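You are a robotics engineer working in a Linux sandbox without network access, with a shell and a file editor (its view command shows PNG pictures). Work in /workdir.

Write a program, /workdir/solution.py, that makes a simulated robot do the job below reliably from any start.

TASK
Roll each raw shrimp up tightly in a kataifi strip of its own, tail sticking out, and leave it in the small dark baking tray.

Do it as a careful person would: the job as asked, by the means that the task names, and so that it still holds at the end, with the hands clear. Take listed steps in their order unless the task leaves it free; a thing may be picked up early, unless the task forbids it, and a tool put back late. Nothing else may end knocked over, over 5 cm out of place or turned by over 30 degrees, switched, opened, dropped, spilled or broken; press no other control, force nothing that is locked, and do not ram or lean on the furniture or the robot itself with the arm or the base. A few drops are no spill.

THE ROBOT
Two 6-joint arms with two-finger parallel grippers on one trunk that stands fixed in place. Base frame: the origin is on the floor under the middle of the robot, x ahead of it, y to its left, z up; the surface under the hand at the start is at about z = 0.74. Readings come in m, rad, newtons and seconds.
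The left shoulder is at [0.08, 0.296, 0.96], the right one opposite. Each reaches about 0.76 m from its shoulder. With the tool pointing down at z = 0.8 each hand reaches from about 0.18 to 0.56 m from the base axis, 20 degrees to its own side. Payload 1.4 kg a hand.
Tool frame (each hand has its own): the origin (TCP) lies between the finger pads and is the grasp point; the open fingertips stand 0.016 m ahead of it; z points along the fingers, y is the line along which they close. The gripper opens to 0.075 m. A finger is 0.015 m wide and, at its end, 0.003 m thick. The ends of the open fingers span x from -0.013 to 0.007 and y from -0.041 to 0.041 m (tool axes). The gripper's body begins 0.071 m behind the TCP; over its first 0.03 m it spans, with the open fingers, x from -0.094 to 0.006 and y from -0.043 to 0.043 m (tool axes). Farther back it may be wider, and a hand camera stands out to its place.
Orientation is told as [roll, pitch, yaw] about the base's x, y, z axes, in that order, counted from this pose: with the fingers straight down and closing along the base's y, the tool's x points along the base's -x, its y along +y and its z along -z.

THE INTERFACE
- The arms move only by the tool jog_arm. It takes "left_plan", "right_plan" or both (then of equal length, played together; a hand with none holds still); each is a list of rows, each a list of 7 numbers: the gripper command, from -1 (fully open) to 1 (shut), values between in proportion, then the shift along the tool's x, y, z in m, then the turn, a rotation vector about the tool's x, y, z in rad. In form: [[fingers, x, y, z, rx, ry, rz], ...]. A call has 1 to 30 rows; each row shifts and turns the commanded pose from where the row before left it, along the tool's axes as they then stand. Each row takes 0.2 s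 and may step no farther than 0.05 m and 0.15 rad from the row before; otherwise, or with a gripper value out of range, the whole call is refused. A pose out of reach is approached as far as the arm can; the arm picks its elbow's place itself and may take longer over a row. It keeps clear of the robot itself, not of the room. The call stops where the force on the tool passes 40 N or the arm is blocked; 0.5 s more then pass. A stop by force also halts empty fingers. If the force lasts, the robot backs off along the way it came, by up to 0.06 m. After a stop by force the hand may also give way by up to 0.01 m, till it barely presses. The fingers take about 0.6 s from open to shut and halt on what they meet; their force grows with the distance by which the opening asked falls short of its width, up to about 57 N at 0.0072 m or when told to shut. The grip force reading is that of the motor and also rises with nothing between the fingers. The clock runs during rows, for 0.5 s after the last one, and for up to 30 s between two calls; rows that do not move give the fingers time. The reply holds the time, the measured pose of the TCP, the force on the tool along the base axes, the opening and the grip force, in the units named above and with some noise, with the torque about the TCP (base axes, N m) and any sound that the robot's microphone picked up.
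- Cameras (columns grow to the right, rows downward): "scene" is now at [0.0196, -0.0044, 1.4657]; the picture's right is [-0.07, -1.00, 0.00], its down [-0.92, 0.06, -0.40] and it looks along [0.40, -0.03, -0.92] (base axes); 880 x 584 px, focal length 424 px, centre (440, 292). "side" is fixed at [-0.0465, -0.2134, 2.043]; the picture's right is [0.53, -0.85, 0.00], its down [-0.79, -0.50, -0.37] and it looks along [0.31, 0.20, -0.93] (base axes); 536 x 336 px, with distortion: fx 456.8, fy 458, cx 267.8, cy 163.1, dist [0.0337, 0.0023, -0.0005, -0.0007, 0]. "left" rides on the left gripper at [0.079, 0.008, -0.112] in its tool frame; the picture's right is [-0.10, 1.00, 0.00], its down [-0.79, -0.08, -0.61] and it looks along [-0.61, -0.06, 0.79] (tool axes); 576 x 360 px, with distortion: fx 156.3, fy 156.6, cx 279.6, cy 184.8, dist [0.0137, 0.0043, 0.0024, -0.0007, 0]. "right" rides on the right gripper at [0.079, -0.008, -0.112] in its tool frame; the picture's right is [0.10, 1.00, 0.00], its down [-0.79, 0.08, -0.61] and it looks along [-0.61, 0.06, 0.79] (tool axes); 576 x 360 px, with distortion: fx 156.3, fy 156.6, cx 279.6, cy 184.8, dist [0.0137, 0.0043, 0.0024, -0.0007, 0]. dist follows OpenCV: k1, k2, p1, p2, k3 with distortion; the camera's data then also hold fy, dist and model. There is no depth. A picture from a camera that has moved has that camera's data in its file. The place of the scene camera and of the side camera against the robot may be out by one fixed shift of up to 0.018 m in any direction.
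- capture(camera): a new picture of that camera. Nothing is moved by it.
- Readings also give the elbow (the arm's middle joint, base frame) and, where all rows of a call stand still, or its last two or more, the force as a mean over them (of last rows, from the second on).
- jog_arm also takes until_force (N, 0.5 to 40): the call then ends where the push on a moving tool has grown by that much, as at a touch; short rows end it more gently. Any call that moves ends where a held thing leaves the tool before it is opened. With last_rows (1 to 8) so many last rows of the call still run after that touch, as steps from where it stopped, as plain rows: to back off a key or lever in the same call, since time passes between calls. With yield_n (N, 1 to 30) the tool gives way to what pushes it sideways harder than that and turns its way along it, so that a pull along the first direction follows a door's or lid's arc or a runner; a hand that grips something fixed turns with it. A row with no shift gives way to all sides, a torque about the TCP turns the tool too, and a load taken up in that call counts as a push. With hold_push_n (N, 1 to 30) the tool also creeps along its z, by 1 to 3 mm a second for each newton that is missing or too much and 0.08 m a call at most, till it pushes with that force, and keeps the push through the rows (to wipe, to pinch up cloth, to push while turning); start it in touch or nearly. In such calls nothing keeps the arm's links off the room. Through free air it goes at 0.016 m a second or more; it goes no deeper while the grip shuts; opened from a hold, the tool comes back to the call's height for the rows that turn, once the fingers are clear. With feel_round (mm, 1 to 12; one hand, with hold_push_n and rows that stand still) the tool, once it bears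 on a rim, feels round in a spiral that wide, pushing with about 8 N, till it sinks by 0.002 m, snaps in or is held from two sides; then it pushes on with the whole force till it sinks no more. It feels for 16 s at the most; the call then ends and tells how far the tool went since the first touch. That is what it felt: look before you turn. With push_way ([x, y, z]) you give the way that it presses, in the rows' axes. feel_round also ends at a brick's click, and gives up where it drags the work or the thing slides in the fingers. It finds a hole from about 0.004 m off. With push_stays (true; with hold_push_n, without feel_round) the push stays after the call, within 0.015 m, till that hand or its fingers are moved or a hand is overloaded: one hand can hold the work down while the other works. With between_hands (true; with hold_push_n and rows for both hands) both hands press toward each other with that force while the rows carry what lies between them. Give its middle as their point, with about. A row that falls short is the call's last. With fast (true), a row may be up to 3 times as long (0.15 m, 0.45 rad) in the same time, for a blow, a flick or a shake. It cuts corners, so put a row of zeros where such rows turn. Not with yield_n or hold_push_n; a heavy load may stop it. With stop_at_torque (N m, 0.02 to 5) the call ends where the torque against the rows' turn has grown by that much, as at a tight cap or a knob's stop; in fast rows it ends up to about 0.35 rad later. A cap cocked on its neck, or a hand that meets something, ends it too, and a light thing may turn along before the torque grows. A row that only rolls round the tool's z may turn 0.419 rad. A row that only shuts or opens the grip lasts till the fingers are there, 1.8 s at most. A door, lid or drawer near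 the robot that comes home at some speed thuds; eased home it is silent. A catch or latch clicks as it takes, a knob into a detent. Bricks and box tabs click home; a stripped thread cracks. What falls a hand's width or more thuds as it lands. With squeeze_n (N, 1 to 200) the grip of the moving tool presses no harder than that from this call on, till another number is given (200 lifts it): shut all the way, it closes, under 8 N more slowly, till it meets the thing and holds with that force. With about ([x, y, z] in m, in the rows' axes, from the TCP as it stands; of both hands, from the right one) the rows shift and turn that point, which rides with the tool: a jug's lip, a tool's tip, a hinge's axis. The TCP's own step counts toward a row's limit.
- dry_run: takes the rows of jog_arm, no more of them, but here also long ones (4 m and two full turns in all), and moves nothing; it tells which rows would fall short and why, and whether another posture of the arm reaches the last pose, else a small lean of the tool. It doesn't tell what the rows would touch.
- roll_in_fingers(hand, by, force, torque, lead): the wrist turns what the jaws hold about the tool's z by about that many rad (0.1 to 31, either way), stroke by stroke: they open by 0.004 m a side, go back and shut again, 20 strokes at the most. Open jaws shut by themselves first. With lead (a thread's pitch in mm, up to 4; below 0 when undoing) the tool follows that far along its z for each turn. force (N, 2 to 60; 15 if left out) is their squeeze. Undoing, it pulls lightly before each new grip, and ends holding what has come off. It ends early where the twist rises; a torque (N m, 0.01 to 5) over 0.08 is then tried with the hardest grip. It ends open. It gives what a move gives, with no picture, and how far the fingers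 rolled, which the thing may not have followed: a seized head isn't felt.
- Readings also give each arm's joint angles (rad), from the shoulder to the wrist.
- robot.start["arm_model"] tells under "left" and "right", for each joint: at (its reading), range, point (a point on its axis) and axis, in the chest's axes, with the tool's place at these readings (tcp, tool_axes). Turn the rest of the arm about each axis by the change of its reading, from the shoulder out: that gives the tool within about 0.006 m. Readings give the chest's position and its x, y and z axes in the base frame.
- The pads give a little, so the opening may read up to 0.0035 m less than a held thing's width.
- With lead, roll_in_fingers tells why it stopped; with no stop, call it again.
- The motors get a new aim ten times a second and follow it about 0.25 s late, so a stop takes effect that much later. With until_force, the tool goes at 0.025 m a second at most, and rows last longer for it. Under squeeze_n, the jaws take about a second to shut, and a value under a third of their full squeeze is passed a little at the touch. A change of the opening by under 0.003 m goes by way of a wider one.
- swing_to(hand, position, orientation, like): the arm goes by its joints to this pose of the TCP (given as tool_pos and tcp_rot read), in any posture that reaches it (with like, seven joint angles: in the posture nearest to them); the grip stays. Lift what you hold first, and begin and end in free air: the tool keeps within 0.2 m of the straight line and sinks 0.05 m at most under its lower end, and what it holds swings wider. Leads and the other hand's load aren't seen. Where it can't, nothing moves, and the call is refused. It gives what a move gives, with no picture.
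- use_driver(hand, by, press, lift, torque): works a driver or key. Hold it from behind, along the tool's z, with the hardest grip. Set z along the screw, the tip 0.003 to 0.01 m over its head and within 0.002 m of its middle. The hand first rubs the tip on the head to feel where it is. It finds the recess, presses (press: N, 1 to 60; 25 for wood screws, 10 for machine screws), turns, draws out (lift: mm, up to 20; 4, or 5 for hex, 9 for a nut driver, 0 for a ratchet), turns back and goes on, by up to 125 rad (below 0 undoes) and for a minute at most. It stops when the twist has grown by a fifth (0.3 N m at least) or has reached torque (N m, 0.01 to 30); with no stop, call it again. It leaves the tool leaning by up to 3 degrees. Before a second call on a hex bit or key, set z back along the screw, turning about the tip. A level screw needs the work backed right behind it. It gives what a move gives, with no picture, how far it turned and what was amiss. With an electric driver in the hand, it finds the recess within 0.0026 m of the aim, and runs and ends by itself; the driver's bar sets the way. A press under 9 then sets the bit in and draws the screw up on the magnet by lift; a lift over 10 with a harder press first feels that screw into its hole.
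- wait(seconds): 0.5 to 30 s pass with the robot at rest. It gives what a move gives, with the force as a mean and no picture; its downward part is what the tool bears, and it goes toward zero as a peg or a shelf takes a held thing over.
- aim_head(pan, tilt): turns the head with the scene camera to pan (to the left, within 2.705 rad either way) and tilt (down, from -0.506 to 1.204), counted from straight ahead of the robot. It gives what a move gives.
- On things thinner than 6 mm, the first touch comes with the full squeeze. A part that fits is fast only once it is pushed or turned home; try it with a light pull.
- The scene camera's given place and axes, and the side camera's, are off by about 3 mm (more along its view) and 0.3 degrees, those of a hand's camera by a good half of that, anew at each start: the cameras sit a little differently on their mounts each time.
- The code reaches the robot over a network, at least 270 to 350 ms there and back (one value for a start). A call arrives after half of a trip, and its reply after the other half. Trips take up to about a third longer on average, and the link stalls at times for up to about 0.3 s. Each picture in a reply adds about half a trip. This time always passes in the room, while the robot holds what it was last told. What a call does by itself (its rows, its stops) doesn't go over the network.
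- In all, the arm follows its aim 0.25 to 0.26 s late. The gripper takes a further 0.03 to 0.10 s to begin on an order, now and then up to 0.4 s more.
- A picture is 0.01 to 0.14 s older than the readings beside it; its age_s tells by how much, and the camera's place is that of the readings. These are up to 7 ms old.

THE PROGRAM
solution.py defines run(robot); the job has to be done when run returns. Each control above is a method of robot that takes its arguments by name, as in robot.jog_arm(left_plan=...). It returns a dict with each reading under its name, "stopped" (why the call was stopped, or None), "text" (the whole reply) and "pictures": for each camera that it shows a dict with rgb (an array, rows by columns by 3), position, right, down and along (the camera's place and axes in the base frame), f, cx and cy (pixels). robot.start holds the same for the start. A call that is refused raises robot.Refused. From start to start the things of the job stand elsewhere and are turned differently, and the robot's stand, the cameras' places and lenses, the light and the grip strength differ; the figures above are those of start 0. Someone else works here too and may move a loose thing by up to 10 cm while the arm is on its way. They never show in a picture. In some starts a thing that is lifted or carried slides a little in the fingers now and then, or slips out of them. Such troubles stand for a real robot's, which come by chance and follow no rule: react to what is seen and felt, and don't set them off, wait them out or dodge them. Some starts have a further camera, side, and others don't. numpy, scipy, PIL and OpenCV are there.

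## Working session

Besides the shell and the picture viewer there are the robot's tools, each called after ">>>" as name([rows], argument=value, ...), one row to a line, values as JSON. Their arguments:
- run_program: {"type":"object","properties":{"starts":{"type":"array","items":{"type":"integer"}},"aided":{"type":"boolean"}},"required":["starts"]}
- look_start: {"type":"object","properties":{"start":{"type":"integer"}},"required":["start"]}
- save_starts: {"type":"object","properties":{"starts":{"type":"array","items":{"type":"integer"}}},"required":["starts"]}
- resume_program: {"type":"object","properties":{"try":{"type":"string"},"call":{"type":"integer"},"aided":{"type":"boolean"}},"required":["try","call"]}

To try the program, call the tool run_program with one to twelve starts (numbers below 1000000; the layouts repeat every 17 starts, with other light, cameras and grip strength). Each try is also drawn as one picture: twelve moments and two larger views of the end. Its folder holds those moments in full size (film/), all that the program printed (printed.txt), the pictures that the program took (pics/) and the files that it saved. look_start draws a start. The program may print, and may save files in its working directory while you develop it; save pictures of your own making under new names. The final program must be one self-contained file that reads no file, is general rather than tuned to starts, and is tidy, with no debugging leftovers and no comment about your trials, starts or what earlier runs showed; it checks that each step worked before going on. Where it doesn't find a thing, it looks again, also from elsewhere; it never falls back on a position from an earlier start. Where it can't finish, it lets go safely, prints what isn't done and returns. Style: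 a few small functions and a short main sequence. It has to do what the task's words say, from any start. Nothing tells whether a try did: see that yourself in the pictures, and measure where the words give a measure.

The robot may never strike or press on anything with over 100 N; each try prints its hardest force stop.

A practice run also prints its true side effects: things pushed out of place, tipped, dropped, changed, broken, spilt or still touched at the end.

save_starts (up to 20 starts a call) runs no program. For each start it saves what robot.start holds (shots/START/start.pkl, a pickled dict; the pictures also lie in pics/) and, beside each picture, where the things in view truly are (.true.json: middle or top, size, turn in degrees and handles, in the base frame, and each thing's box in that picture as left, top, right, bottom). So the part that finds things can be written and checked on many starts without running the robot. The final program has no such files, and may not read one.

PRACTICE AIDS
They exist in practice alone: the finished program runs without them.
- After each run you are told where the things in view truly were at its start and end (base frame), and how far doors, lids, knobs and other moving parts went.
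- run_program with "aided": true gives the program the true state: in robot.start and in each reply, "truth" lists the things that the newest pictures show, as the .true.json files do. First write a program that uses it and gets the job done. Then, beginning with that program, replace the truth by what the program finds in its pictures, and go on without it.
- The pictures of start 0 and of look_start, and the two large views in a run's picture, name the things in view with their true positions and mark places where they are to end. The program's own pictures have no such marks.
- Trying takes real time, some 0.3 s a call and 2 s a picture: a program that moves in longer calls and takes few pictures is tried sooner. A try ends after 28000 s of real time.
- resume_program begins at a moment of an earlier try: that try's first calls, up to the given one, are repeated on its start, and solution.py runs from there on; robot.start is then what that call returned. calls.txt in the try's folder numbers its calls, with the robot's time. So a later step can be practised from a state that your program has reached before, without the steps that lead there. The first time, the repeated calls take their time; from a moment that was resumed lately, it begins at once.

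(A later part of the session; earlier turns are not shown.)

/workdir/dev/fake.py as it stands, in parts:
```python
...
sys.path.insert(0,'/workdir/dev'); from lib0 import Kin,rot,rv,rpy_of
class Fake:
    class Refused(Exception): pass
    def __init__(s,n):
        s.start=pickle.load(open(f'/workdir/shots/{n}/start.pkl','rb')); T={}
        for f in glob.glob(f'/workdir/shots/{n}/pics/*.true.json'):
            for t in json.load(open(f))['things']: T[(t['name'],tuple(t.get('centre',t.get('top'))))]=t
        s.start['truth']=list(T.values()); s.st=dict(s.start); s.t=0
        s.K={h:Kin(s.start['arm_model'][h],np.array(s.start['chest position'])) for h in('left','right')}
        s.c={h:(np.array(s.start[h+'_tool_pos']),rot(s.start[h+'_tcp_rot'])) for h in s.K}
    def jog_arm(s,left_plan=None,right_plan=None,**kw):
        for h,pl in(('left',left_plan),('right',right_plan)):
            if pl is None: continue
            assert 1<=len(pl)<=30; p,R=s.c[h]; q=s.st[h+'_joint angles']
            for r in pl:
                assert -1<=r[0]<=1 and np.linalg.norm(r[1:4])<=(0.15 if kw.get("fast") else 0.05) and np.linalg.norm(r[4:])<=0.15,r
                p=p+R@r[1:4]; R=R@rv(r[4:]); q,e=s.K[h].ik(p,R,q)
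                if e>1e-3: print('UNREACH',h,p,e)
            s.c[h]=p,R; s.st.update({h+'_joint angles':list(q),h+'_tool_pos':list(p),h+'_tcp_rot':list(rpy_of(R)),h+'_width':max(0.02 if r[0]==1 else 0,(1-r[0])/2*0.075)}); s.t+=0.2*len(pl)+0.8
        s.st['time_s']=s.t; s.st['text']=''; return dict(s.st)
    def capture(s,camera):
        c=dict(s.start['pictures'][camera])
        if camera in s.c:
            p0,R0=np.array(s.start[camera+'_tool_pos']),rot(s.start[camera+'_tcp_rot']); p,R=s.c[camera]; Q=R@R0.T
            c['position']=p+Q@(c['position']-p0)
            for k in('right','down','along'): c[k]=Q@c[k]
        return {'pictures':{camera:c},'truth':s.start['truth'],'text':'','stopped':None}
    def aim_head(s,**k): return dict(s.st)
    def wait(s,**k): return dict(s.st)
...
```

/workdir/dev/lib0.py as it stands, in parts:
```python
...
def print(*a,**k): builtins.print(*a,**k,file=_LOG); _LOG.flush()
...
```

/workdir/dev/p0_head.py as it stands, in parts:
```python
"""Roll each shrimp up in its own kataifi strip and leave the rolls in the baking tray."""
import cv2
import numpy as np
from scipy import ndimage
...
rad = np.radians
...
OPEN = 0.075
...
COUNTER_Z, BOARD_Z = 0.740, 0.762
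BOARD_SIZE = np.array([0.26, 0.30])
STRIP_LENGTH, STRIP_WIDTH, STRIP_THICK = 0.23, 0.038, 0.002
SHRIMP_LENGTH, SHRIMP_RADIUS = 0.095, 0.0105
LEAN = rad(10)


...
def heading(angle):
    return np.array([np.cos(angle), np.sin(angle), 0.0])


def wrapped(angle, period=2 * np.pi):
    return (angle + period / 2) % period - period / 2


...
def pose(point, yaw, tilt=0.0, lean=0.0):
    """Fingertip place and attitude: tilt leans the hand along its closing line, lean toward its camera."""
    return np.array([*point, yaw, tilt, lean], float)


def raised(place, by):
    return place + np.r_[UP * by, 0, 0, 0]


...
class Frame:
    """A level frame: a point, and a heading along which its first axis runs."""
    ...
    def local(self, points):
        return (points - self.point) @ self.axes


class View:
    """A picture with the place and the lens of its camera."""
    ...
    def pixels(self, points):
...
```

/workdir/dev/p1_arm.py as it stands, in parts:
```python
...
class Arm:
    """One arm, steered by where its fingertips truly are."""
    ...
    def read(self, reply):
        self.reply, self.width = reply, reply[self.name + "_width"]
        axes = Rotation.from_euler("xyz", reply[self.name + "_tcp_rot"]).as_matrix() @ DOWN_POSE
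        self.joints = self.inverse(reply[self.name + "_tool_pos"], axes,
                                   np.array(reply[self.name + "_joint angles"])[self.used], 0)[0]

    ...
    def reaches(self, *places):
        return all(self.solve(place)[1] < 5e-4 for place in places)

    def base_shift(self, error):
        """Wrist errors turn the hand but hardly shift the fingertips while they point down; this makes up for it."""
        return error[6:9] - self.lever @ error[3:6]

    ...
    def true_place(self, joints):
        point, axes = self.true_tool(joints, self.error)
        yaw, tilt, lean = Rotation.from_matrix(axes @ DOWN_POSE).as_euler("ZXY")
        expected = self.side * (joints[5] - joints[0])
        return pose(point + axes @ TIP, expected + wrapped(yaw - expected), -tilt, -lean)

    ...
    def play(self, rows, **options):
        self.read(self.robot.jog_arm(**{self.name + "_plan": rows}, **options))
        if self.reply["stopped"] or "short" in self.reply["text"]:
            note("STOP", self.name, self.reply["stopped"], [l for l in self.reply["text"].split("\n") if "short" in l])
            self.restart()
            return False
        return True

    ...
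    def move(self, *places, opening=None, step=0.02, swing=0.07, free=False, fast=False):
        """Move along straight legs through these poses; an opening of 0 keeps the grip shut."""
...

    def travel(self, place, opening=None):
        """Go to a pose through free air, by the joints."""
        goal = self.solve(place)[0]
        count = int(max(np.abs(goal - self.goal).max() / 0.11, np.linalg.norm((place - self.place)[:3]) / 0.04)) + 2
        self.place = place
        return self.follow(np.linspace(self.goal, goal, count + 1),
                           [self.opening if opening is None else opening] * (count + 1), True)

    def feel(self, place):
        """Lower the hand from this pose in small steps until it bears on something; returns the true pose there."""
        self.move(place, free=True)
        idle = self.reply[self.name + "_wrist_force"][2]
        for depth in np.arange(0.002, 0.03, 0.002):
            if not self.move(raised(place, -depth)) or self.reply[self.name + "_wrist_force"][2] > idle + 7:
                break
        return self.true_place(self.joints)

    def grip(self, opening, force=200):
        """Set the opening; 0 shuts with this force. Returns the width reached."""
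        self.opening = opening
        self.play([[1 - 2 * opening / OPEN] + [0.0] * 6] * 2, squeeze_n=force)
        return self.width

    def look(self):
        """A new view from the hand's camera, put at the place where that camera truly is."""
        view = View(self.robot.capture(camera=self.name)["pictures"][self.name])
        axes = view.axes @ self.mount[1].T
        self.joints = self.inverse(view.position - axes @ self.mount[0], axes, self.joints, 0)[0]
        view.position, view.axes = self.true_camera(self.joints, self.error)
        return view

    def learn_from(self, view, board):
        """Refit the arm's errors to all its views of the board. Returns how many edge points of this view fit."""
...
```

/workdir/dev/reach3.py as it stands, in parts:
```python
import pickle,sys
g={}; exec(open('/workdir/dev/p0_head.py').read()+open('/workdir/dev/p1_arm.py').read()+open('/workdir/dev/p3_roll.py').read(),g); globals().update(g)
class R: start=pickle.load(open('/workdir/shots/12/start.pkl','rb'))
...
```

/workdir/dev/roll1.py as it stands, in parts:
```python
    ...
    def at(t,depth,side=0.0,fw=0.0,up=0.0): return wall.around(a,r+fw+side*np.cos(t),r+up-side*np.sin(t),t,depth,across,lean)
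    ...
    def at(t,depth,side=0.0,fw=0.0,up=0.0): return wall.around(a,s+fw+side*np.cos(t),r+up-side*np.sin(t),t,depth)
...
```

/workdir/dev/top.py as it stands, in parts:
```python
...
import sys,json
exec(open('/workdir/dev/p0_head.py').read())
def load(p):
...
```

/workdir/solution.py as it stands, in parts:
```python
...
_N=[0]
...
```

```bash
cd /workdir/dev; mkdir -p old2; cp p0_head.py p1_arm.py p3_roll.py dbg.py roll1.py e2*.py old2/; mv e1*.py e2*.py roll1.py old/ 2>/dev/null
python3 - <<'E'
s=open('p1_arm.py').read()
s=s[:s.index('    def feel(self')]+'''    def feel(self, place):
        """Lower the fingers in small steps onto the surface expected at this pose. Returns the surface's height."""
        place = raised(place, self.corner(place) + 0.009)
        self.move(place, free=True)
        idle = self.reply[self.name + "_wrist_force"][2]
        for depth in np.arange(0.002, 0.03, 0.002):
            if not self.move(raised(place, -depth)) or self.reply[self.name + "_wrist_force"][2] > idle + 7:
                break
        return self.true_place(self.joints)[2] - self.corner(place)

    def corner(self, place):
        """How far the lowest corner of a finger lies under the middle of the fingertips."""
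        return self.opening / 2 * abs(np.sin(place[4])) + 0.0075 * abs(np.sin(place[5]))

'''+s[s.index('    def grip(self'):]
s=s.replace('''            note("STOP", self.name, self.reply["stopped"], [l for l in self.reply["text"].split("\\n") if "short" in l])
''','''            note("STOP", self.name, (self.reply["stopped"] or "")[:90], [l[60:190] for l in self.reply["text"].split("\\n") if "short" in l]) #DBG
''')
s=s.replace('''    def base_shift(self''','''    def least_lean(self, *places, leans=LEANS):
        """The least lean with which all these poses are reached, or None."""
        return next((lean for lean in leans if self.reaches(*(np.r_[place[:5], lean] for place in places))), None)

    def base_shift(self''')
open('p1_arm.py','w').write(s)
s=open('p0_head.py').read()
s=s.replace('''LEAN = rad(10)
''','''GRIP_TO_HEAD, GRIP_TO_TAIL = 0.0265, 0.0685                # from the thickest part, which the strip goes round
TRAY_INSIDE, TRAY_FLOOR_Z = np.array([0.204, 0.164]), 0.744
FLAP = 0.066                               # length of strip before the shrimp
LEANS = rad([10, 15, 20, 25, 30])
GENTLE = 4                                 # squeeze on food, N


class Stuck(Exception):
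    """A step that cannot be done."""
''')
s=s.replace('''import cv2
''','''from functools import partial

import cv2
''')
open('p0_head.py','w').write(s)
E
cat > p3_roll.py <<'E'
# ---------------------------------------------------------------- getting ready

class Lane(Frame):
    """A line on the board or in the tray along which a roll runs."""

    def hand(self, arm, along=0.0, up=0.0, tilt=0.0, depth=0.0, across=0.0, lean=LEANS[0]):
        """Pose of a hand that closes along the lane, tilted forward, with its fingertips depth past the point."""
        sense = 1 if np.sin(self.yaw + arm.side * np.pi / 4) > 0 else -1
        point = self.at(along - depth * np.sin(tilt), across, up - depth * np.cos(tilt))
        return pose(point, wrapped(self.yaw - sense * np.pi / 2), sense * tilt, lean)

    def back_finger(self, arm, along, up, tilt, opening, lean=LEANS[0]):
        """The same, told by the tip of the finger that trails."""
        return self.hand(arm, along + opening / 2 * np.cos(tilt), up - opening / 2 * np.sin(tilt), tilt, lean=lean)


def need(found, what):
    if found is None:
        raise Stuck(what)
    return found


def park(arm, board=None):
    """Lift the hand and put it aside, out of the scene camera's view of the work."""
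    aside = pose([0.28, arm.side * max(0.30, arm.side * board.point[1] + 0.34 if board else 0), 0.99], 0)
    if arm.place[2] < BOARD_Z + 0.07:
        arm.move(raised(arm.place, 0.04), free=True)
    if not np.allclose(arm.place, aside, atol=0.02):
        arm.travel(aside)


def calibrate(arm, board):
    """Learn the arm's errors from a few close views of the board's outline."""
    for up, tilt, least in ((0.11, 0, 0), (0.05, 20, 15), (0.05, -35, 0), (0.04, 0, 0)):
        for lean in rad(np.arange(least, 40, 5)):
            point = board.at(0, arm.side * (0.135 - 0.076 * np.cos(lean) - 0.128 * np.sin(lean)))
            point[0] = max(board.point[0] - 0.115, np.clip(board.point[0], 0.30, 0.36)) - 0.1 * np.sin(rad(min(tilt, 0)))
            place = Lane(point, board.yaw).hand(arm, 0, up, rad(tilt), lean=lean)
            if arm.reaches(place):
                arm.travel(place, 0.02)
                count = arm.learn_from(arm.look(), board)
                note('cal', count, end=' ') #DBG
                break
    note(arm.name, np.degrees(arm.error[:6]).round(1), (arm.error[6:9] * 1000).round(1)) #DBG
    park(arm, board)


def scoop_tilt(lane):
    """The steepest backward tilt at the lane's start that keeps the hand off the robot's plate, or None."""
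    return next((-tilt for tilt in rad([40, 35, 30, 25])
                 if lane.point[0] - 0.088 * np.tan(tilt) - 0.043 / np.cos(tilt) > 0.152), None)


def choose_lanes(strips):
    """A lane on each strip, right one first: from the near ends if there is room to get at both, else from the far ones."""
    lanes = [Lane(near, np.arctan2(*(far - near)[1::-1])) for near, far in strips]
    if any(scoop_tilt(lane) is None for lane in lanes):
        lanes = [Lane(far, np.arctan2(*(near - far)[1::-1])) for near, far in strips]
    return sorted(lanes, key=lambda lane: lane.point[1])


def handier(arms, places):
    """The arm that reaches its poses with the least lean; the first of equals."""
    leans = [arm.least_lean(*places(arm)) for arm in arms]
    return need(min((arm for arm, lean in zip(arms, leans) if lean), key=lambda arm: leans[arms.index(arm)], default=None),
                "the place is out of reach")


# ---------------------------------------------------------------- laying a shrimp on its strip

def grasp_pose(arm, shrimp, leans):
    """The most upright pose across this shrimp that the arm reaches."""
    choices = [(flip, tilt, lean) for flip in (0, np.pi) for tilt in rad(np.arange(-40, 41, 10)) for lean in leans]
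    for flip, tilt, lean in sorted(choices, key=lambda choice: 1.5 * abs(choice[1]) + abs(choice[2] - LEANS[0])):
        place = pose(shrimp.point, wrapped(shrimp.yaw + flip), tilt, lean)
        if arm.reaches(place, raised(place, 0.07)):
            return place
    raise Stuck("the shrimp is out of reach")


def pick_shrimp(arm, shrimp, leans):
    """Look closely at the shrimp and lift it. Returns the grip's height over the floor and the lean, or None."""
    for _ in range(4):
        arm.travel(raised(grasp_pose(arm, shrimp, leans), 0.06), OPEN)
        expected, shrimp = shrimp, find_shrimp(arm, arm.look(), shrimp)
        if shrimp is None:
            return None
        if np.linalg.norm(expected.local(shrimp.point)[:2]) < 0.012 and np.cos(shrimp.yaw - expected.yaw) > 0.9:
            break
    place = grasp_pose(arm, shrimp, leans)
    arm.move(raised(place, 0.035), opening=0.038, free=True)
    place[2], height = arm.feel(place), 0.003 + arm.corner(place)
    note('pick', np.degrees(place[3:]).round(), 'floor %.1f' % (1000 * (place[2] - shrimp.point[2])), end=' ') #DBG
    if place[2] < shrimp.point[2] + 0.012:
        arm.move(raised(place, height))
        arm.grip(0, GENTLE)
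    arm.move(raised(place, 0.07), step=0.015)
    note('w%.1f' % (1000 * arm.width)) #DBG
    return (height, place[5]) if arm.opening == 0 and arm.width > 0.012 else None


def put_shrimp(arm, place):
    """Set the held shrimp down with the hand at this pose. False if it was lost on the way."""
    arm.travel(raised(place, 0.045))
    if arm.width < 0.012:
        return False
    arm.move(raised(place, 0.012), free=True)
    arm.move(place, step=0.004)
    arm.grip(0.032)
    arm.move(raised(place, 0.025), raised(place, 0.055), opening=[0.034, OPEN], step=0.01)
    return True


def fetch_shrimp(left, layer, board, shrimp):
    """Bring the shrimp to a bare spot of the board that the laying arm reaches too. Returns it there, or None."""
    grip = pick_shrimp(left, shrimp, rad(np.arange(-20, 36, 5)))
    if grip is None:
        return None
    for across in (0.0, 0.115):
        for along in np.arange(-0.06, 0.07, 0.02):
            spot = Frame(board.at(along, across), board.yaw)
            place = pose(spot.at(up=grip[0] + 0.002), spot.yaw, 0, grip[1])
            if spot.point[0] > 0.33 and left.reaches(place) and layer.least_lean(place):
                return find_shrimp(left, left.look(), spot) if put_shrimp(left, place) else None
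    raise Stuck("no spot on the board is within reach")


def lay_shrimp(arms, board, lane):
    """Lay a shrimp across the strip, a flap's length from its end. Returns the lane as last seen."""
    layer = handier(arms, lambda arm: [lane.hand(arm, FLAP), lane.hand(arm, FLAP, 0.06)])
    lean, shrimp = layer.least_lean(lane.hand(layer, FLAP), lane.hand(layer, FLAP, 0.06)), None
    for _ in range(10):
        if shrimp is None:
            for arm in arms:
                park(arm, board)
            shrimp = need(spot_shrimp(layer.robot, board), "no shrimp is to be seen")
        if np.any(np.abs(board.local(shrimp.point)[:2]) > BOARD_SIZE / 2):
            shrimp = fetch_shrimp(arms[0], layer, board, shrimp)
            if layer is not arms[0]:
                park(arms[0], board)
            continue
        grip, shrimp = pick_shrimp(layer, shrimp, LEANS[LEANS >= lean]), None
        if grip and put_shrimp(layer, lane.hand(layer, FLAP, grip[0] + 0.002, lean=grip[1])):
            view = layer.look()
            lane = need(find_end(layer, view, lane), "the strip is not where it was")
            shrimp = find_shrimp(layer, view, Frame(lane.at(FLAP), lane.yaw + np.pi / 2))
            tell(layer, lane, 'laid') #DBG
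            if shrimp and np.all(np.abs(lane.local(shrimp.point)[:2] - [FLAP, 0]) < [0.005, 0.004]) \
                    and abs(np.cos(shrimp.yaw - lane.yaw)) < 0.1:
                return lane
    raise Stuck("the shrimp will not lie across its strip")


# ---------------------------------------------------------------- folding the flap over it

def scoop_end(arm, lane, overhang, lean):
    """Pinch the end that overhangs the board from below. Returns how far along the strip it is held, and the tilt."""
    tilt, edge = scoop_tilt(lane), overhang - 0.005
    opening = min(0.045, 0.02 / np.sin(-tilt))
    finger = partial(lane.back_finger, arm, tilt=tilt, lean=lean)
    arm.move(finger(-0.007, 0.01, opening=opening), opening=opening, free=True)
    arm.move(*[finger(along, up, opening=opening) for along, up in ((-0.007, -0.008), (edge, -0.008), (edge, 0.005))], step=0.004)
    widths = np.linspace(opening, 0, 8)
    arm.move(*[finger(edge, 0.005 + 0.1 * (opening - width), opening=width) for width in widths], opening=widths)
    return edge, tilt


def pinch_end(arm, lane, lean):
    """Pinch up the end that lies flat on the board. Returns how far along the strip it is held, and the tilt."""
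    tilt, opening = rad(-5), 0.022
    finger = partial(lane.back_finger, arm, tilt=tilt, lean=lean)
    arm.move(finger(-0.008, 0.02, opening=opening), opening=opening, free=True)
    floor = arm.feel(finger(-0.008, 0.0, opening=opening)) - lane.point[2]
    note('pinch floor %.1f' % (1000 * floor)) #DBG
    widths = np.linspace(opening, 0.002, 8)
    arm.move(*[finger(0.014 - width, floor + 0.0075 * np.sin(lean), opening=width) for width in widths], opening=widths)
    return 0.011, tilt


def flap_path(arm, lane, held, first_tilt, along, lean=LEANS[0]):
    """Poses that carry the pinched end up and over the shrimp, which lies this far along the strip."""
    radius, path = SHRIMP_RADIUS + STRIP_THICK / 2, []
    for angle in rad(np.arange(25, 216, 10)):
        free = along - held - radius * angle - 0.002
        path.append(lane.hand(arm, along - radius * np.sin(angle) - free * np.cos(angle),
                              radius * (1 - np.cos(angle)) + free * np.sin(angle) + 0.003,
                              np.interp(angle, rad([45, 190]), [first_tilt, rad(-10)]), lean=lean))
    return path


def fold_flap(arms, board, lane):
    """Fold the strip's end over the shrimp."""
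    overhang = -board.local(lane.point)[0] - BOARD_SIZE[0] / 2
    tilt = scoop_tilt(lane) if overhang > 0.008 else rad(-5)

    def places(arm):
        return [lane.hand(arm, 0.0, 0.0, tilt), lane.hand(arm, 0.01, 0.05, tilt), *flap_path(arm, lane, 0.01, tilt, FLAP)[::6]]

    arm = handier(arms, places)
    park(arms[1 - arms.index(arm)], board)
    lean = arm.least_lean(*places(arm), leans=np.r_[rad(5), LEANS])
    for _ in range(3):
        arm.travel(lane.hand(arm, 0.01, 0.05, tilt, lean=lean), OPEN)
        view = arm.look()
        lane = need(find_end(arm, view, lane), "the strip's end is not to be seen")
        shrimp = need(find_shrimp(arm, view, Frame(lane.at(FLAP), lane.yaw + np.pi / 2)), "the shrimp has left its strip")
        held, first = scoop_end(arm, lane, overhang, lean) if overhang > 0.008 else pinch_end(arm, lane, lean)
        tell(arm, lane, 'held %s %d %d' % (arm.name, np.degrees(first), np.degrees(lean))) #DBG
        along = lane.local(shrimp.point)[0]
        arm.move(*flap_path(arm, lane, held, first, along, lean), step=0.008)
        arm.grip(0.012)
        arm.move(arm.place + np.r_[lane.axes @ [0.008, 0, 0.025], 0, 0, 0], step=0.008)
        tell(arm, lane, 'folded') #DBG
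        arm.move(lane.hand(arm, along, 0.06, rad(-10), lean=lean), opening=OPEN, free=True)
        if find_roll(arm, arm.look(), Lane(lane.at(along), lane.yaw)):
            return Lane(lane.at(along), lane.yaw)
    raise Stuck("the strip's end cannot be folded over the shrimp")


# ---------------------------------------------------------------- carrying and winding

def pinch_roll(hand, arm, radius, tilt, depth):
    """Close the fingers gently on the roll that lies where the hand's lane starts. Returns its radius."""
    opening, ahead = 2 * radius + 0.016, 0.004 * np.array([np.cos(tilt), -np.sin(tilt)])
    arm.move(hand(*ahead + [0, radius], tilt, -0.024), opening=opening, free=True, swing=0.14)
    arm.move(hand(*ahead + [0, radius], tilt, depth), step=0.007)
    arm.move(hand(0, radius, tilt, depth), opening=opening - 0.009, step=0.002)
    return arm.grip(0, GENTLE) / 2 + 0.001


def set_roll_down(hand, arm, along, radius, tilt, depth):
    """Draw the held roll back to this place, lower it and let go."""
    lift = V('lift', 0.003) #DBG
    arm.move(hand(along + 0.004, radius + lift, tilt, depth), hand(along, radius + 0.6 * lift, tilt, depth),
             hand(along, radius, tilt, depth), step=0.006)
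    arm.grip(arm.width + 0.006)
    arm.move(hand(along, radius, tilt, -0.022), step=0.008)


def carry_path(arm, start, goal, along, tilts, lean=LEANS[0]):
    """Poses that lift a roll till its loose end hangs, and those that lay this end out along the goal lane."""
    loose = STRIP_LENGTH - FLAP
    return ([start.hand(arm, *way, lean=lean) for way in ((0, 0.013, tilts[0]), (0.02, 0.05, tilts[0] / 2), (0.03, loose + 0.02))],
            [goal.hand(arm, along + ahead, up, tilt, lean=lean)
             for ahead, up, tilt in ((loose + 0.03, loose + 0.035, 0), (0.055, 0.04, tilts[1]), (0.014, 0.021, tilts[1]))])


def carry_roll(arm, roll, goal, along, last_tilt):
    """Take the folded shrimp by its sleeve and set it down so far along the goal lane."""
    choices = [((tilt, last_tilt), lean) for tilt in rad([-20, -10, 0]) for lean in LEANS]
    tilts, lean = need(next((choice for choice in sorted(choices, key=lambda choice: choice[1] + choice[0][0])
                             if arm.reaches(*sum(carry_path(arm, roll, goal, along, *choice), []))), None),
                       "the roll cannot be carried within reach")
    arm.travel(roll.hand(arm, 0, 0.05, tilts[0], across=0.0, lean=lean), 0.004)
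    beside = roll.hand(arm, -0.03, 0, tilts[0], lean=lean)
    arm.move(raised(beside, 0.04), free=True)
    roll.point[2] = arm.feel(beside)
    note('carry', arm.name, np.degrees([*tilts, lean]).round(), 'floor %.1f' % (1000 * (roll.point[2] - BOARD_Z))) #DBG
    arm.move(raised(beside, 0.04), roll.hand(arm, 0, 0.06, tilts[0], lean=lean), opening=[0.004, OPEN], free=True)
    roll = need(find_roll(arm, arm.look(), roll), "the folded shrimp is not to be seen")
    radius = pinch_roll(partial(roll.hand, arm, lean=lean), arm, 0.0135, tilts[0], 0.001)
    tell(arm, roll, 'pinched') #DBG
    lifting, laying = carry_path(arm, roll, goal, along, tilts, lean)
    arm.move(*lifting[1:])
    arm.travel(laying[0])
    arm.move(*laying[1:], free=True, step=0.012)
    tell(arm, goal, 'over') #DBG
    set_roll_down(partial(goal.hand, arm, lean=lean), arm, along, radius, last_tilt, 0.001)
    tell(arm, goal, 'left') #DBG


def hand_over(left, right, board, roll):
    """Turn the roll with the left hand so that it lies across the board within reach of the right one."""
    yaw = wrapped(roll.yaw + np.pi / 2)
    ahead = max(-0.05, 0.34 - board.point[0])
    aside = np.clip(np.clip(-0.04 * np.sin(yaw), -0.05 - board.point[1], 0.06 - board.point[1]), -0.1, 0.1)
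    goal = Lane(board.at(ahead, aside), yaw)
    carry_roll(left, roll, goal, 0.0, rad(-10))
    park(left, board)
    return goal


def wall_lane(arm, tray, roll, tail, end):
    """A lane from a side wall of the tray, toward one of its ends, that suits the way the hand will hold this roll."""
    swing = tray.yaw - roll.hand(arm)[3]
    yaw, tail = roll.yaw + swing, np.cos(tail + swing - tray.yaw)
    room = TRAY_INSIDE[0] / 2 - 0.012 - (GRIP_TO_TAIL if tail * end > 0 else GRIP_TO_HEAD + 0.012)
    return Lane(tray.at(end * room) - heading(yaw) * TRAY_INSIDE[1] / 2, wrapped(yaw))


def wind(arm, wall):
    """Roll forward and draw back to the wall, which keeps the roll from unwinding, until no strip is left."""
    radius, first, last = 0.0135, rad(V('t0', -10)), rad(42)
    lean = need(arm.least_lean(wall.hand(arm, 0.015, 0.013, first), wall.hand(arm, 0.03, 0.013, last)), "the tray is out of reach")
    for _ in range(V('cycles', 20)):
        arm.move(wall.hand(arm, radius, radius, first, -0.035, lean=lean), opening=2 * radius + 0.03, free=True, swing=0.14)
        roll = need(find_roll(arm, arm.look(), Lane(wall.at(radius), wall.yaw)), "the roll is not to be seen in the tray")
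        if roll.loose < 0.012:
            return
        hand = partial(roll.hand, arm, lean=lean)
        radius = pinch_roll(hand, arm, radius, first, -0.001)
        g = arm.width #DBG
        if radius < 0.011:
            raise Stuck("the roll was missed")
        tilts = np.linspace(first, np.clip(first + (roll.loose - 0.006) / radius, rad(15), last), 8)
        arm.move(*[hand(radius * (tilt - first), radius - V('press', 0), tilt, -0.001) for tilt in tilts[1:]],
                 hand(radius * (tilts[-1] - first), radius + V('lift', 0.003), tilts[-1], -0.001), swing=0.2)
        set_roll_down(partial(wall.hand, arm, lean=lean), arm, radius + 0.001, radius, tilts[-1], -0.001)
        tell(arm, wall, 'g%.0f' % (1000 * g)) #DBG


def roll_up(left, right, board, lane, tray, second):
    lane = lay_shrimp([left, right], board, lane)
    roll = fold_flap([left, right] if second else [right, left], board, lane)
    if second:
        park(right, board)
        roll = hand_over(left, right, board, roll)
    park(left, board)
    right.travel(roll.hand(right, 0, 0.06, lean=need(right.least_lean(roll.hand(right, 0, 0.06)), "the roll is out of reach")), OPEN)
    tail = need(find_roll(right, right.look(), roll), "the folded shrimp is not to be seen").tail
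    wall = wall_lane(right, tray, roll, tail, 1 if second else -1)
    spot = wall.hand(right, 0.04)
    spot[5] = need(right.least_lean(spot), "the tray is out of reach")
    right.travel(raised(spot, 0.07), OPEN)
    tray = need(find_tray(right, right.look(), tray), "the tray is not to be seen")
    wall = wall_lane(right, tray, roll, tail, 1 if second else -1)
    right.move(raised(spot, 0.025), opening=0.004, free=True)
    wall.point[2] = right.feel(spot)
    note('tray floor %.1f' % (1000 * (wall.point[2] - TRAY_FLOOR_Z))) #DBG
    right.move(raised(spot, 0.08))
    carry_roll(right, roll, wall, 0.0145, rad(25))
    wind(right, wall)
    end_view(right, wall) #DBG


def main(robot):
    left, right = Arm(robot, "left"), Arm(robot, "right")
    try:
        park(right), park(left)
        robot.aim_head(pan=0.0, tilt=1.05)
        board, strips, tray = survey(robot)
        for arm in (left, right):
            calibrate(arm, board)
        board, strips, tray = survey(robot)
        for second, lane in enumerate(choose_lanes(strips)):
            roll_up(left, right, board, lane, tray, second)
    except Stuck as reason:
        print("Not done:", reason)
        note("STUCK", reason) #DBG
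    for arm in (right, left):
        arm.grip(0.05)
        park(arm, board)
    survey(robot) #DBG
E
cat > dbg.py <<'E'
import pickle, builtins, os, re
np.set_printoptions(precision=4, suppress=True, linewidth=200)
_LOG=open('log.txt','w'); _N=[0]
def note(*a,**k): builtins.print(*a,file=_LOG,**k); _LOG.flush()
def start_no():
    m=re.search(r'start(\d+)',os.getcwd()); return int(m.group(1)) if m else None
VAR={}
def V(name,default): return VAR.get(name,default)
class Spy:
    def __init__(s,r): s.r=r; s.start=r.start; s.Refused=r.Refused; s.truth=r.start.get('truth'); s.t=0; s.fake=getattr(r,'is_fake',None) is True if type(r).__name__=='Fake' else False
    def __getattr__(s,n):
        def f(**k):
            rep=getattr(s.r,n)(**k)
            if rep.get('truth') is not None: s.truth=rep['truth']
            s.t=rep.get('time_s',s.t); return rep
        return f
def things(robot,name):
    t=robot.truth or []; t=t['things'] if isinstance(t,dict) else t
    return [x for x in t if name in x['name'] and ('centre' in x or 'top' in x)]
def run(robot):
    try: main(Spy(robot))
    except Exception:
        import traceback; note(traceback.format_exc()); builtins.print('EXC')
def keep(robot,tag,view,near=None,got=None,**more):
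    if robot.fake: return
    _N[0]+=1; d=dict(view.__dict__); d['rgb']=view.rgb.astype(np.uint8)
    pickle.dump(dict(view=d,truth=robot.truth,near=near and (near.point,near.yaw),got=got,t=robot.t,**more),open('d%03d_%s.pkl'%(_N[0],tag),'wb'))
def grip_point(t): return np.array(t['centre'])+0.021*heading(rad(t['yaw']))
def strip_ends(t): c=np.array(t['own_corners']); return np.array([c[:2].mean(0),c[2:].mean(0)])
WAY=[1]
def roll_now(robot,ln):
    t=min(things(robot,'raw'),key=lambda t:np.linalg.norm(grip_point(t)-ln.at(0.03))); c=grip_point(t)
    k=min((strip_ends(s)[::WAY[0]] for s in things(robot,'strip')),key=lambda k:np.linalg.norm(k[0]-c))
    return ln.local(c),wrapped(rad(t['yaw'])-ln.yaw),t['tilt'],ln.local(k)
def tell(a,ln,tag):
    if a.robot.fake or not a.robot.truth: return note(tag)
    tip=ln.local(a.true_place(a.joints)[:3])*1000
    try: c,y,t,k=roll_now(a.robot,ln)
    except Exception: return note(tag,'?')
    c=c*1000; k=k*1000; d=k[0]-c
    note('%s w%.0f tip%.0f,%.0f s%.0f,%.0f,%.0f y%d a%.0f r%.0f o%.0f L%.0f,%.0f,%.0f'%(tag,a.width*1000,tip[0],tip[2],*c,np.degrees(wrapped(y-np.pi/2,np.pi)),np.degrees(np.arctan2(-d[0],-d[2]))%360,np.hypot(d[0],d[2]),d[1],k[1,0]-c[0],k[1,1]-c[1],k[1,2]))
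def pic(a,tag,at):
    v=a.look(); _N[0]+=1; c=v.pixels(at).round().astype(int); im=v.rgb[max(0,c[1]-45):c[1]+45,c[0]-50:c[0]+50]
    if a.robot.fake or not im.size: return
    im=cv2.resize(im,(300,270),interpolation=cv2.INTER_CUBIC).clip(0,255).astype(np.uint8)
    cv2.putText(im,'%s %s'%(start_no(),tag),(3,14),0,0.5,(0,255,0)); cv2.imwrite('snap%03d.png'%_N[0],im[...,::-1])
def end_view(a,wall):
    a.move(raised(a.place,0.015)); lean=a.least_lean(wall.hand(a,0.015,0.05),leans=rad([45,40,35,30,25,20]))
    if lean:
        a.move(wall.hand(a,0.015,0.05,lean=lean),opening=0.07,free=True); pic(a,'end',wall.at(0.015,0,0.015))
    note('t%.0f'%a.robot.t)
E
cat > stub.py <<'E'
def survey(robot):
    view=View(robot.capture(camera='scene')['pictures']['scene']); keep(robot,'scene',view)
    bd=things(robot,'board')[0]; t=things(robot,'tray')[0]; strips=[strip_ends(s) for s in things(robot,'strip')]
    for s in strips: s[:,2]=BOARD_Z
    tray=Frame([*t.get('centre',t.get('top'))[:2],TRAY_FLOOR_Z],wrapped(rad(t['yaw']+90),np.pi))
    WAY[0]=1 if np.cos(choose_lanes(strips)[0].yaw)>0 else -1
    return Frame([*bd['centre'][:2],BOARD_Z],wrapped(rad(bd['yaw']+90),np.pi)),strips,tray
def as_shrimp(t): return Frame([*grip_point(t)[:2],BOARD_Z if t['centre'][2]>0.765 else COUNTER_Z+0.002],rad(t['yaw']))
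_used=[]
def spot_shrimp(robot,board):
    view=View(robot.capture(camera='scene')['pictures']['scene']); keep(robot,'scene',view)
    c=[t for t in things(robot,'raw') if board.local(np.array(t['centre']))[1]>-0.15]
    if robot.fake: c=sorted(c,key=lambda t:t['centre'][0])[len(_used):]; _used.append(1)
    return as_shrimp(min(c,key=lambda t:t['centre'][0]-(t['centre'][2]>0.765))) if c else None
def find_shrimp(arm,view,near):
    keep(arm.robot,'shrimp',view,near,arm=arm.name,place=arm.place,width=arm.width)
    if arm.robot.fake: return near
    c=[as_shrimp(t) for t in things(arm.robot,'raw')]; c=min(c,key=lambda s:np.linalg.norm(s.point-near.point),default=None)
    return c if c and np.linalg.norm(c.point-near.point)<0.06 else None
def find_end(arm,view,lane):
    keep(arm.robot,'end',view,lane,arm=arm.name,place=arm.place,width=arm.width)
    if arm.robot.fake: return lane
    k=min((strip_ends(s)[::WAY[0]] for s in things(arm.robot,'strip')),key=lambda k:np.linalg.norm(k[0]-lane.point))
    return Lane([*k[0,:2],lane.point[2]],np.arctan2(*(k[1]-k[0])[1::-1]))
def find_roll(arm,view,near):
    keep(arm.robot,'roll',view,near,arm=arm.name,place=arm.place,width=arm.width,way=WAY[0])
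    if arm.robot.fake:
        r=Lane(near.point,near.yaw); r.tail=near.yaw+np.pi/2*(-1)**len(_used)*V('flip',1); _N[0]+=1; r.loose=0.05*(_N[0]%3); return r
    c,y,t,k=roll_now(arm.robot,near); d=k[0]-c
    if np.hypot(d[0],d[2])>0.045 or d[0]<-0.03: return None
    r=Lane(near.at(c[0],c[1]+0.5*d[1]),near.yaw+0.5*wrapped(y-np.pi/2,np.pi)); r.tail=near.yaw+y+np.pi; r.loose=k[1,0]-c[0]; return r
def find_tray(arm,view,tray):
    keep(arm.robot,'tray',view,tray,arm=arm.name,place=arm.place,width=arm.width); t=things(arm.robot,'tray')[0]
    return Frame([*t.get('centre',t.get('top'))[:2],TRAY_FLOOR_Z],wrapped(rad(t['yaw']+90),np.pi))
E
cat > b.sh <<'E'
cd /workdir/dev; cat p0_head.py p1_arm.py $(ls p2_*.py 2>/dev/null) p3_roll.py dbg.py $(echo $1 | tr , ' ') > ../solution.py; shift; [ -n "$1" ] && python3 fake.py "$@"
E
sed -i 's/^class Fake:/class Fake:\n    is_fake=True/; s/print(n,.time.,r.t)/print("==",n,"time",round(r.t),"|".join(l.strip() for l in open("log.txt") if any(k in l for k in ("pick","held","carry","STUCK","Error","File"))).replace(" floor","").replace("  "," ")[:600])/' fake.py
python3 - <<'E'
s=open('/workdir/dev/fake.py').read()
s=s.replace("s.st['time_s']=s.t;","s.st.update({h+'_wrist_force':[0,0,20*(s.c[h][0][2]<0.778)] for h in s.c}); s.st['time_s']=s.t;")
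open('/workdir/dev/fake.py','w').write(s)
E
time sh b.sh stub.py 0 1 2
```

```text
== 0 time 586 pick [-34.  0. 10.] -19.5 w20.0|pick [-1. 0. 10.] -19.6 w20.0|held right -5 5|carry right [-20. 25. 10.] -20.3|pick [-76.  0. 10.] -19.9 w20.0|pick [-1. 0. 10.] -19.7 w20.0|held left -5 5|carry left [-20. -10. 30.] -19.7|carry right [-20. 25. 10.] -75.8
== 1 time 524 pick [-88.  0. 10.] -19.6 w20.0|pick [ 1. 0. 10.] -1.8 w20.0|held right -40 5|carry right [-20. 25. 10.] -20.1|pick [46. 0. 10.] -19.7 w20.0|pick [ 1. 0. 10.] -1.7 w20.0|held left -40 5|carry left [-20. -10. 15.] -20.1|carry right [-20. 25. 15.] -20.2
UNREACH right [ 0.4654 -0.3915  0.899 ] 0.002605755188754082
UNREACH right [ 0.4653 -0.4066  0.8985] 0.006331968328046954
UNREACH right [ 0.4639 -0.4217  0.8978] 0.008886651956422124
UNREACH right [ 0.4625 -0.4368  0.8971] 0.012861474486834891
UNREACH right [ 0.4592 -0.4628  0.8953] 0.017006552013370067
UNREACH right [ 0.4592 -0.4687  0.8945] 0.016619235770055824
UNREACH right [ 0.4666 -0.4666  0.8937] 0.004104349990303886
== 2 time 538 pick [17. 0. 10.] -13.9 w20.0|pick [-3. 0. 10.] -20.3 w20.0|held right -40 5|carry right [-20. 25. 10.] -19.5|pick [44. 0. 30.] -13.8 w20.0|pick [-3. 0. 15.] -19.7 w20.0|held left -40 5|carry left [-20. -10. 20.] -20.2|carry right [-20. 25. 15.] -19.9
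real	0m9.256s
user	0m8.796s
sys	0m0.228s
```

```bash
cd /workdir/dev; cat >> dbg.py <<'E'
_feel=Arm.feel
Arm.feel=lambda a,p: (a.move(p),p[2])[1] if a.robot.fake else _feel(a,p)
E
sed -i "s/print('UNREACH',h,p,e)/s.bad.append((h,np.round(p,2).tolist(),round(e*1000)))/; s/s.st=dict(s.start); s.t=0/s.st=dict(s.start); s.t=0; s.bad=[]/; s/\[:600\])/[:600].replace(' 0.0','').replace(' w20.0','').replace('.','').replace('pick','p').replace('carry','c').replace('right','R').replace('left','L'),len(r.bad) or '',max(r.bad,key=lambda b:b[2],default=''))/" fake.py; time sh b.sh stub.py $(seq 0 16)
```

```text
== 0 time 369 p [-34  0 10]|p [-1 0 10]|held R -5 5|c R [-20 25 10]|p [-76  0 10]|p [-1 0 10]|held L -5 5|c L [-20 -10 30]|c R [-20 25 10]  
== 1 time 373 p [-88  0 10]|p [ 1 0 10]|held R -40 5|c R [-20 25 10]|p [46 0 10]|p [ 1 0 10]|held L -40 5|c L [-20 -10 15]|c R [-20 25 15]  
== 2 time 369 p [17 0 10]|p [-3 0 10]|held R -40 5|c R [-20 25 15]|p [44 0 30]|p [-3 0 15]|held L -40 5|c L [-20 -10 20]|c R [-20 25 15] 4 ('right', [0.51, -0.24, 0.91], 5)
== 3 time 373 p [-41  0 10]|p [-5 0 10]|held R -5 5|c R [-20 25 10]|p [96 0 10]|p [-5 0 10]|held L -5 5|c L [-20 -10 30]|c R [-20 25 15] 24 ('right', [0.32, 0.03, 0.79], 18)
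Not done: the roll cannot be carried within reach
== 4 time 282 p [-66  0 10]|p [-3 0 10]|held R -5 5|c R [-20 25 10]|p [90 0 10]|p [-3 0 10]|held L -5 5|STUCK the roll cannot be carried within reach  
== 5 time 368 p [-42  0 10]|p [-10  0 10]|held R -25 5|c R [-20 25 10]|p [73 0 10]|p [-10  0 10]|held L -35 5|c L [-20 -10 10]|c R [-20 25 10]  
== 6 time 374 p [86 0 10]|p [ 2 0 10]|held R -35 5|c R [-20 25 10]|p [-100  0  10]|p [ 2 0 10]|held L -35 5|c L [-20 -10 10]|c R [-20 25 10]  
== 7 time 371 p [-45  0 10]|p [-5 0 10]|held R -40 5|c R [-20 25 10]|p [22 0 10]|p [-5 0 10]|held L -40 5|c L [-20 -10 15]|c R [-20 25 10]  
== 8 time 372 p [37 0 10]|p [ 2 0 10]|held R -29 5|c R [-20 25 10]|p [-122  0  10]|p [ 2 0 10]|held L -29 5|c L [-20 -10 15]|c R [-20 25 10]  
== 9 time 371 p [89 0 10]|p [ 0 0 10]|held R -29 5|c R [-20 25 10]|p [84 0 10]|p [ 0 0 10]|held L -29 5|c L [-20 -10 10]|c R [-20 25 10]  
Not done: the roll cannot be carried within reach
== 10 time 284 p [-62  0 10]|p [ 4 0 10]|held R -5 5|c R [-20 25 10]|p [-107  0  10]|p [ 4 0 10]|held L -5 5|STUCK the roll cannot be carried within reach  
== 11 time 373 p [-66  0 10]|p [10 0 10]|held L -40 5|c R [-20 25 10]|p [19 0 10]|p [10 0 10]|held L -35 5|c L [-20 -10 10]|c R [-20 25 10] 6 ('right', [0.25, -0.39, 1.01], 7)
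== 12 time 383 p [-96  0 10]|p [-1 0 10]|held R -40 5|c R [-20 25 10]|p [56 0 10]|p [-1 0 10]|held R -40 5|c L [-20 -10 10]|c R [-20 25 20]  
== 13 time 366 p [-42  0 10]|p [-2 0 10]|held R -25 5|c R [-20 25 10]|p [-85  0 10]|p [-2 0 10]|held L -25 5|c L [-20 -10 10]|c R [-20 25 20]  
Not done: the roll cannot be carried within reach
== 14 time 281 p [-36  0 10]|p [ 4 0 10]|held R -5 5|c R [-20 25 10]|p [-67  0 10]|p [ 4 0 10]|held L -5 5|STUCK the roll cannot be carried within reach  
== 15 time 370 p [48 0 10]|p [ 2 0 10]|held R -40 5|c R [-20 25 10]|p [66 0 15]|p [ 2 0 10]|held L -40 5|c L [-20 -10 10]|c R [-20 25 15]  
Not done: the roll cannot be carried within reach
== 16 time 278 p [-79  0 10]|p [-1 0 10]|held R -5 5|c R [-20 25 10]|p [-69  0 10]|p [-1 0 10]|held L -5 5|STUCK the roll cannot be carried within reach  
real	0m41.456s
user	0m40.223s
sys	0m0.203s
```

```bash
cd /workdir/dev; python3 - <<'E'
s=open('p3_roll.py').read()
a=s.index('def carry_path'); b=s.index('def wind(')
s=s[:a]+'''def carry_legs(arm, roll, goal, along, tilts, lean):
    """Poses that lift a roll till its loose end hangs, that begin to lay this end out, and that bring the roll down."""
    start, end, loose = partial(roll.hand, arm, lean=lean), partial(goal.hand, arm, lean=lean), STRIP_LENGTH - FLAP
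    return ([start(-0.03, 0, tilts[0]), start(0, 0.06, tilts[0]), start(0.02, 0.05, tilts[0]), start(0.03, loose + 0.02, tilts[0])],
            [end(along + loose + 0.03, loose + 0.035, tilts[1])],
            [end(along + 0.055, 0.04, tilts[2]), end(along + 0.014, 0.021, tilts[2]), end(along, 0.013, tilts[2])])


def plan_carry(arm, roll, goal, along, last_tilts):
    """The tilts for the three legs and the lean with which the arm can carry this roll, or None."""
    for lean in LEANS:
        tilts = [next((tilt for tilt in rad(choices) if arm.reaches(*carry_legs(arm, roll, goal, along, [tilt] * 3, lean)[leg])), None)
                 for leg, choices in enumerate(([-15, -5], [0, -20, 20, -35], last_tilts))]
        if None not in tilts:
            return tilts, lean


def carry_roll(arm, roll, goal, along, last_tilts):
    """Take the folded shrimp by its sleeve and set it down so far along the goal lane."""
    tilts, lean = need(plan_carry(arm, roll, goal, along, last_tilts), "the roll cannot be carried within reach")
    behind, above = carry_legs(arm, roll, goal, along, tilts, lean)[0][:2]
    arm.travel(raised(behind, 0.06), 0.004)
    roll.point[2] = arm.feel(behind)
    note('carry', arm.name, np.degrees([*tilts, lean]).round(), 'floor %.1f' % (1000 * (roll.point[2] - BOARD_Z))) #DBG
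    arm.move(raised(behind, 0.045), above, opening=[0.004, OPEN], free=True)
    roll = need(find_roll(arm, arm.look(), roll), "the folded shrimp is not to be seen")
    radius = pinch_roll(partial(roll.hand, arm, lean=lean), arm, 0.0135, tilts[0], 0.001)
    tell(arm, roll, 'pinched') #DBG
    lifting, hanging, laying = carry_legs(arm, roll, goal, along, tilts, lean)
    arm.move(*lifting[2:])
    arm.travel(*hanging)
    arm.move(*laying[:2], free=True, step=0.012)
    tell(arm, goal, 'over') #DBG
    set_roll_down(partial(goal.hand, arm, lean=lean), arm, along, radius, tilts[2], 0.001)
    tell(arm, goal, 'left') #DBG


def hand_over(left, right, board, roll):
    """Turn the roll with the left hand so that it lies across the board within reach of the right one."""
    yaw, tilts = wrapped(roll.yaw + np.pi / 2), [-10, 5, 20]
    for back in (0.02, 0.05, 0.08, -0.01, -0.04):
        goal = Lane(board.at(max(-0.06, 0.32 - board.point[0])) - back * heading(yaw), yaw)
        if plan_carry(left, roll, goal, 0.0, tilts) and right.least_lean(goal.hand(right, -0.035, 0, rad(-5)), leans=LEANS[:3]):
            carry_roll(left, roll, goal, 0.0, tilts)
            return goal
    raise Stuck("no place on the board is within reach of both hands")


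def wall_lane(arm, tray, roll, tail, end):
    """A lane from a side wall of the tray, toward one of its ends, that suits the way the hand will hold this roll."""
    yaw = wrapped(roll.yaw + tray.yaw - roll.hand(arm)[3])
    outward = tail * end * np.sin(tray.yaw - yaw) > 0
    room = TRAY_INSIDE[0] / 2 - 0.012 - (GRIP_TO_TAIL if outward else GRIP_TO_HEAD + 0.012)
    return Lane(tray.at(end * room) - heading(yaw) * TRAY_INSIDE[1] / 2, yaw)


def prepare_wall(arm, tray, roll, tail, end):
    """Look at the tray from close by and feel for its floor. Returns the lane in which to wind this roll."""
    spot = wall_lane(arm, tray, roll, tail, end).hand(arm, 0.04)
    spot[5] = need(arm.least_lean(spot, raised(spot, 0.08)), "the tray is out of reach")
    arm.travel(raised(spot, 0.08), OPEN)
    wall = wall_lane(arm, need(find_tray(arm, arm.look(), tray), "the tray is not to be seen"), roll, tail, end)
    spot = wall.hand(arm, 0.04, lean=spot[5])
    arm.move(raised(spot, 0.025), opening=0.004, free=True)
    wall.point[2] = arm.feel(spot)
    note('tray floor %.1f' % (1000 * (wall.point[2] - TRAY_FLOOR_Z))) #DBG
    arm.move(raised(spot, 0.08))
    return wall


'''+s[b:]
a=s.index('def roll_up'); b=s.index('def main(')
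s=s[:a]+'''def roll_up(left, right, board, lane, tray, second):
    lane, tail = lay_shrimp([left, right], board, lane)
    roll = fold_flap([left, right] if second else [right, left], board, lane)
    if second:
        park(right, board)
        roll = hand_over(left, right, board, roll)
    park(left, board)
    wall = prepare_wall(right, tray, roll, tail, 1 if second else -1)
    carry_roll(right, roll, wall, 0.0145, [25])
    wind(right, wall)
    end_view(right, wall) #DBG


'''+s[b:]
s=s.replace('''< 0.1:
                return lane
''','''< 0.1:
                return lane, np.sign(np.sin(lane.yaw - shrimp.yaw))
''').replace('''Returns the lane as last seen."""''','''Returns the lane, and the side of the tail."""''')
s=s.replace('''        for second, lane in enumerate(choose_lanes(strips)):
''','''        for second, lane in enumerate(choose_lanes(strips)):
            if second not in V('rolls', (0, 1)): continue #DBG
''')
open('p3_roll.py','w').write(s)
s=open('stub.py').read()
s=s.replace("    if arm.robot.fake: return near\n","    if arm.robot.fake: return Frame(near.point,near.yaw+np.pi*V('flip',0)*(near.point[2]>0.755))\n").replace(" r.tail=near.yaw+np.pi/2*(-1)**len(_used)*V('flip',1);","").replace(" r.tail=near.yaw+y+np.pi;","")
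open('stub.py','w').write(s)
E
echo "VAR['flip']=1" > flip.py; (sh b.sh stub.py $(seq 0 16) | sed 's/p \[[^]]*\]|//g'); (sh b.sh stub.py,flip.py $(seq 0 16) | sed 's/p \[[^]]*\]|//g' | grep -E "right|left|STUCK")
```

```text
== 0 time 339 held R -5 5|c R [-5 0 25 10]|held L -5 5|c L [-15 -20 -10 10]|c R [-5 0 25 10]  
== 1 time 346 held R -40 5|c R [-15  0 25 10]|held L -40 5|c L [-15  0 -10 10]|c R [-15  0 25 10]  
== 2 time 344 held R -40 5|c R [-15 -20 25 10]|held L -40 5|c L [-15  0  5 10]|c R [-15  0 25 10] 3 ('right', [0.48, -0.24, 0.91], 14)
== 3 time 344 held R -5 5|c R [-15  0 25 10]|held L -5 5|c L [ -5 -20 -10 10]|c R [-5 0 25 10] 2 ('right', [0.32, -0.06, 0.93], 3)
== 4 time 344 held R -5 5|c R [-15  0 25 10]|held L -5 5|c L [ -5 -35 -10 10]|c R [-15  0 25 10]  
== 5 time 341 held R -25 5|c R [-15  0 25 10]|held L -35 5|c L [-15  0 -10 10]|c R [-15  0 25 10]  
== 6 time 347 held R -35 5|c R [-15  0 25 10]|held L -35 5|c L [-15  0  5 10]|c R [-15  0 25 10]  
== 7 time 344 held R -40 5|c R [-15  0 25 10]|held L -40 5|c L [-15  0  5 10]|c R [-15  0 25 10]  
== 8 time 347 held R -29 5|c R [-15  0 25 10]|held L -29 5|c L [-15  0  5 10]|c R [-15  0 25 10]  
== 9 time 347 held R -29 5|c R [-15  0 25 10]|held L -29 5|c L [-15  0 -10 10]|c R [-15  0 25 10]  
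== 10 time 347 held R -5 5|c R [-5 0 25 10]|held L -5 5|c L [ -5 -35 -10 10]|c R [-5 0 25 10]  
== 11 time 341 held L -40 5|c R [-15  0 25 10]|held L -35 5|c L [-15  0  5 10]|c R [-15  0 25 10] 6 ('right', [0.25, -0.4, 1.01], 7)
== 12 time 357 held R -40 5|c R [-15  0 25 10]|held R -40 5|c L [-15  0 -10 10]|c R [-15  0 25 10]  
== 13 time 341 held R -25 5|c R [-15  0 25 10]|held L -25 5|c L [-15  0 -10 10]|c R [-15  0 25 10]  
== 14 time 343 held R -5 5|c R [-5 0 25 10]|held L -5 5|c L [ -5 -35 -10 10]|c R [-5 0 25 10]  
== 15 time 343 held R -40 5|c R [-15  0 25 10]|held L -40 5|c L [-15  0 -10 10]|c R [-15  0 25 10]  
== 16 time 341 held R -5 5|c R [-5 0 25 10]|held L -5 5|c L [-15 -35 -10 10]|c R [-5 0 25 10]  
== 2 time 354 held R -40 5|c R [-15  0 25 10]|held L -40 5|c L [-15  0  5 10]|c R [-15  0 25 15] 2 ('right', [0.51, -0.24, 0.91], 6)
== 3 time 354 held R -5 5|c R [-15  0 25 10]|held L -5 5|c L [ -5 -20 -10 10]|c R [-5 0 25 10] 2 ('right', [0.32, -0.06, 0.93], 3)
== 11 time 352 held L -40 5|c R [-15  0 25 10]|held L -35 5|c L [-15  0  5 10]|c R [-15  0 25 10] 6 ('right', [0.25, -0.4, 1.01], 7)
```

```bash
cd /workdir; grep -h "short" runs/031_start6/log.txt | sort | uniq | head -3 | cut -c1-900; grep -h "robot's body" runs/*/log.txt runs/*/printed.txt | head -2 | cut -c1-900; grep -l dry runs/*/calls.txt | head -3
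```

```text
STOP right None ['right hand out of reach, approached as far as the arm can: row 1 (row 1: joint 4 at its end (1 is at the shoulder); short by 0.011 m and 0.052 rad)']
STOP right None ['right hand out of reach, approached as far as the arm can: row 1 (row 1: joint 4 at its end (1 is at the shoulder); short by 0.012 m and 0.052 rad)']
STOP right None ['right hand out of reach, approached as far as the arm can: row 1 (row 1: joint 4 at its end (1 is at the shoulder); short by 0.013 m and 0.07 rad)']
0.19 -1 left hand would fall short: row 1, 2, 3, 4, 5, 6, 7, 8, 9, 10, 11, 12, 13, 14 (row 1: the arm would meet the robot's body; short by 0.008 m and 0.0 rad; no clear posture reaches the last pose from here)
0.19 0.3 left hand would fall short: row 1, 2, 3, 4, 5, 6, 7, 8, 9, 10, 11, 12, 13, 14 (row 1: the arm would meet the robot's body; short by 0.008 m and 0.0 rad; no clear posture reaches the last pose from here)
runs/004_start1/calls.txt
```

```bash
cd /workdir/dev; python3 - <<'E'
s=open('p1_arm.py').read()
s=s.replace('''    def travel(self, place, opening=None):''','''    def travel(self, place, opening=None, step=0.04):''').replace("np.linalg.norm((place - self.place)[:3]) / 0.04))","np.linalg.norm((place - self.place)[:3]) / step))")
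open('p1_arm.py','w').write(s)
s=open('p3_roll.py').read()
s=s.replace('''    arm.move(*laying[:2], free=True, step=0.012)
''','''    arm.travel(laying[0], step=0.014)
    arm.move(laying[1], free=True, step=0.01)
''')
open('p3_roll.py','w').write(s)
E
cat > v1.py <<'E'
_i=[0,3,4,10,16,5,13,8,1,2,11,12].index((start_no() or 0)%17); VAR.update(lift=[0.003,0.001][_i%2],press=[0,0.001][_i//2%2]); note(VAR)
E
sh b.sh stub.py,v1.py 2 | cut -c1-300
```

```text
== 2 time 347 p [17 0 10]|p [-3 0 10]|held R -40 5|c R [-15 -20 25 10]|p [44 0 30]|p [-3 0 15]|held L -40 5|c L [-15  0  5 10]|c R [-15  0 25 10] 4 ('right', [0.48, -0.24, 0.91], 14)
```

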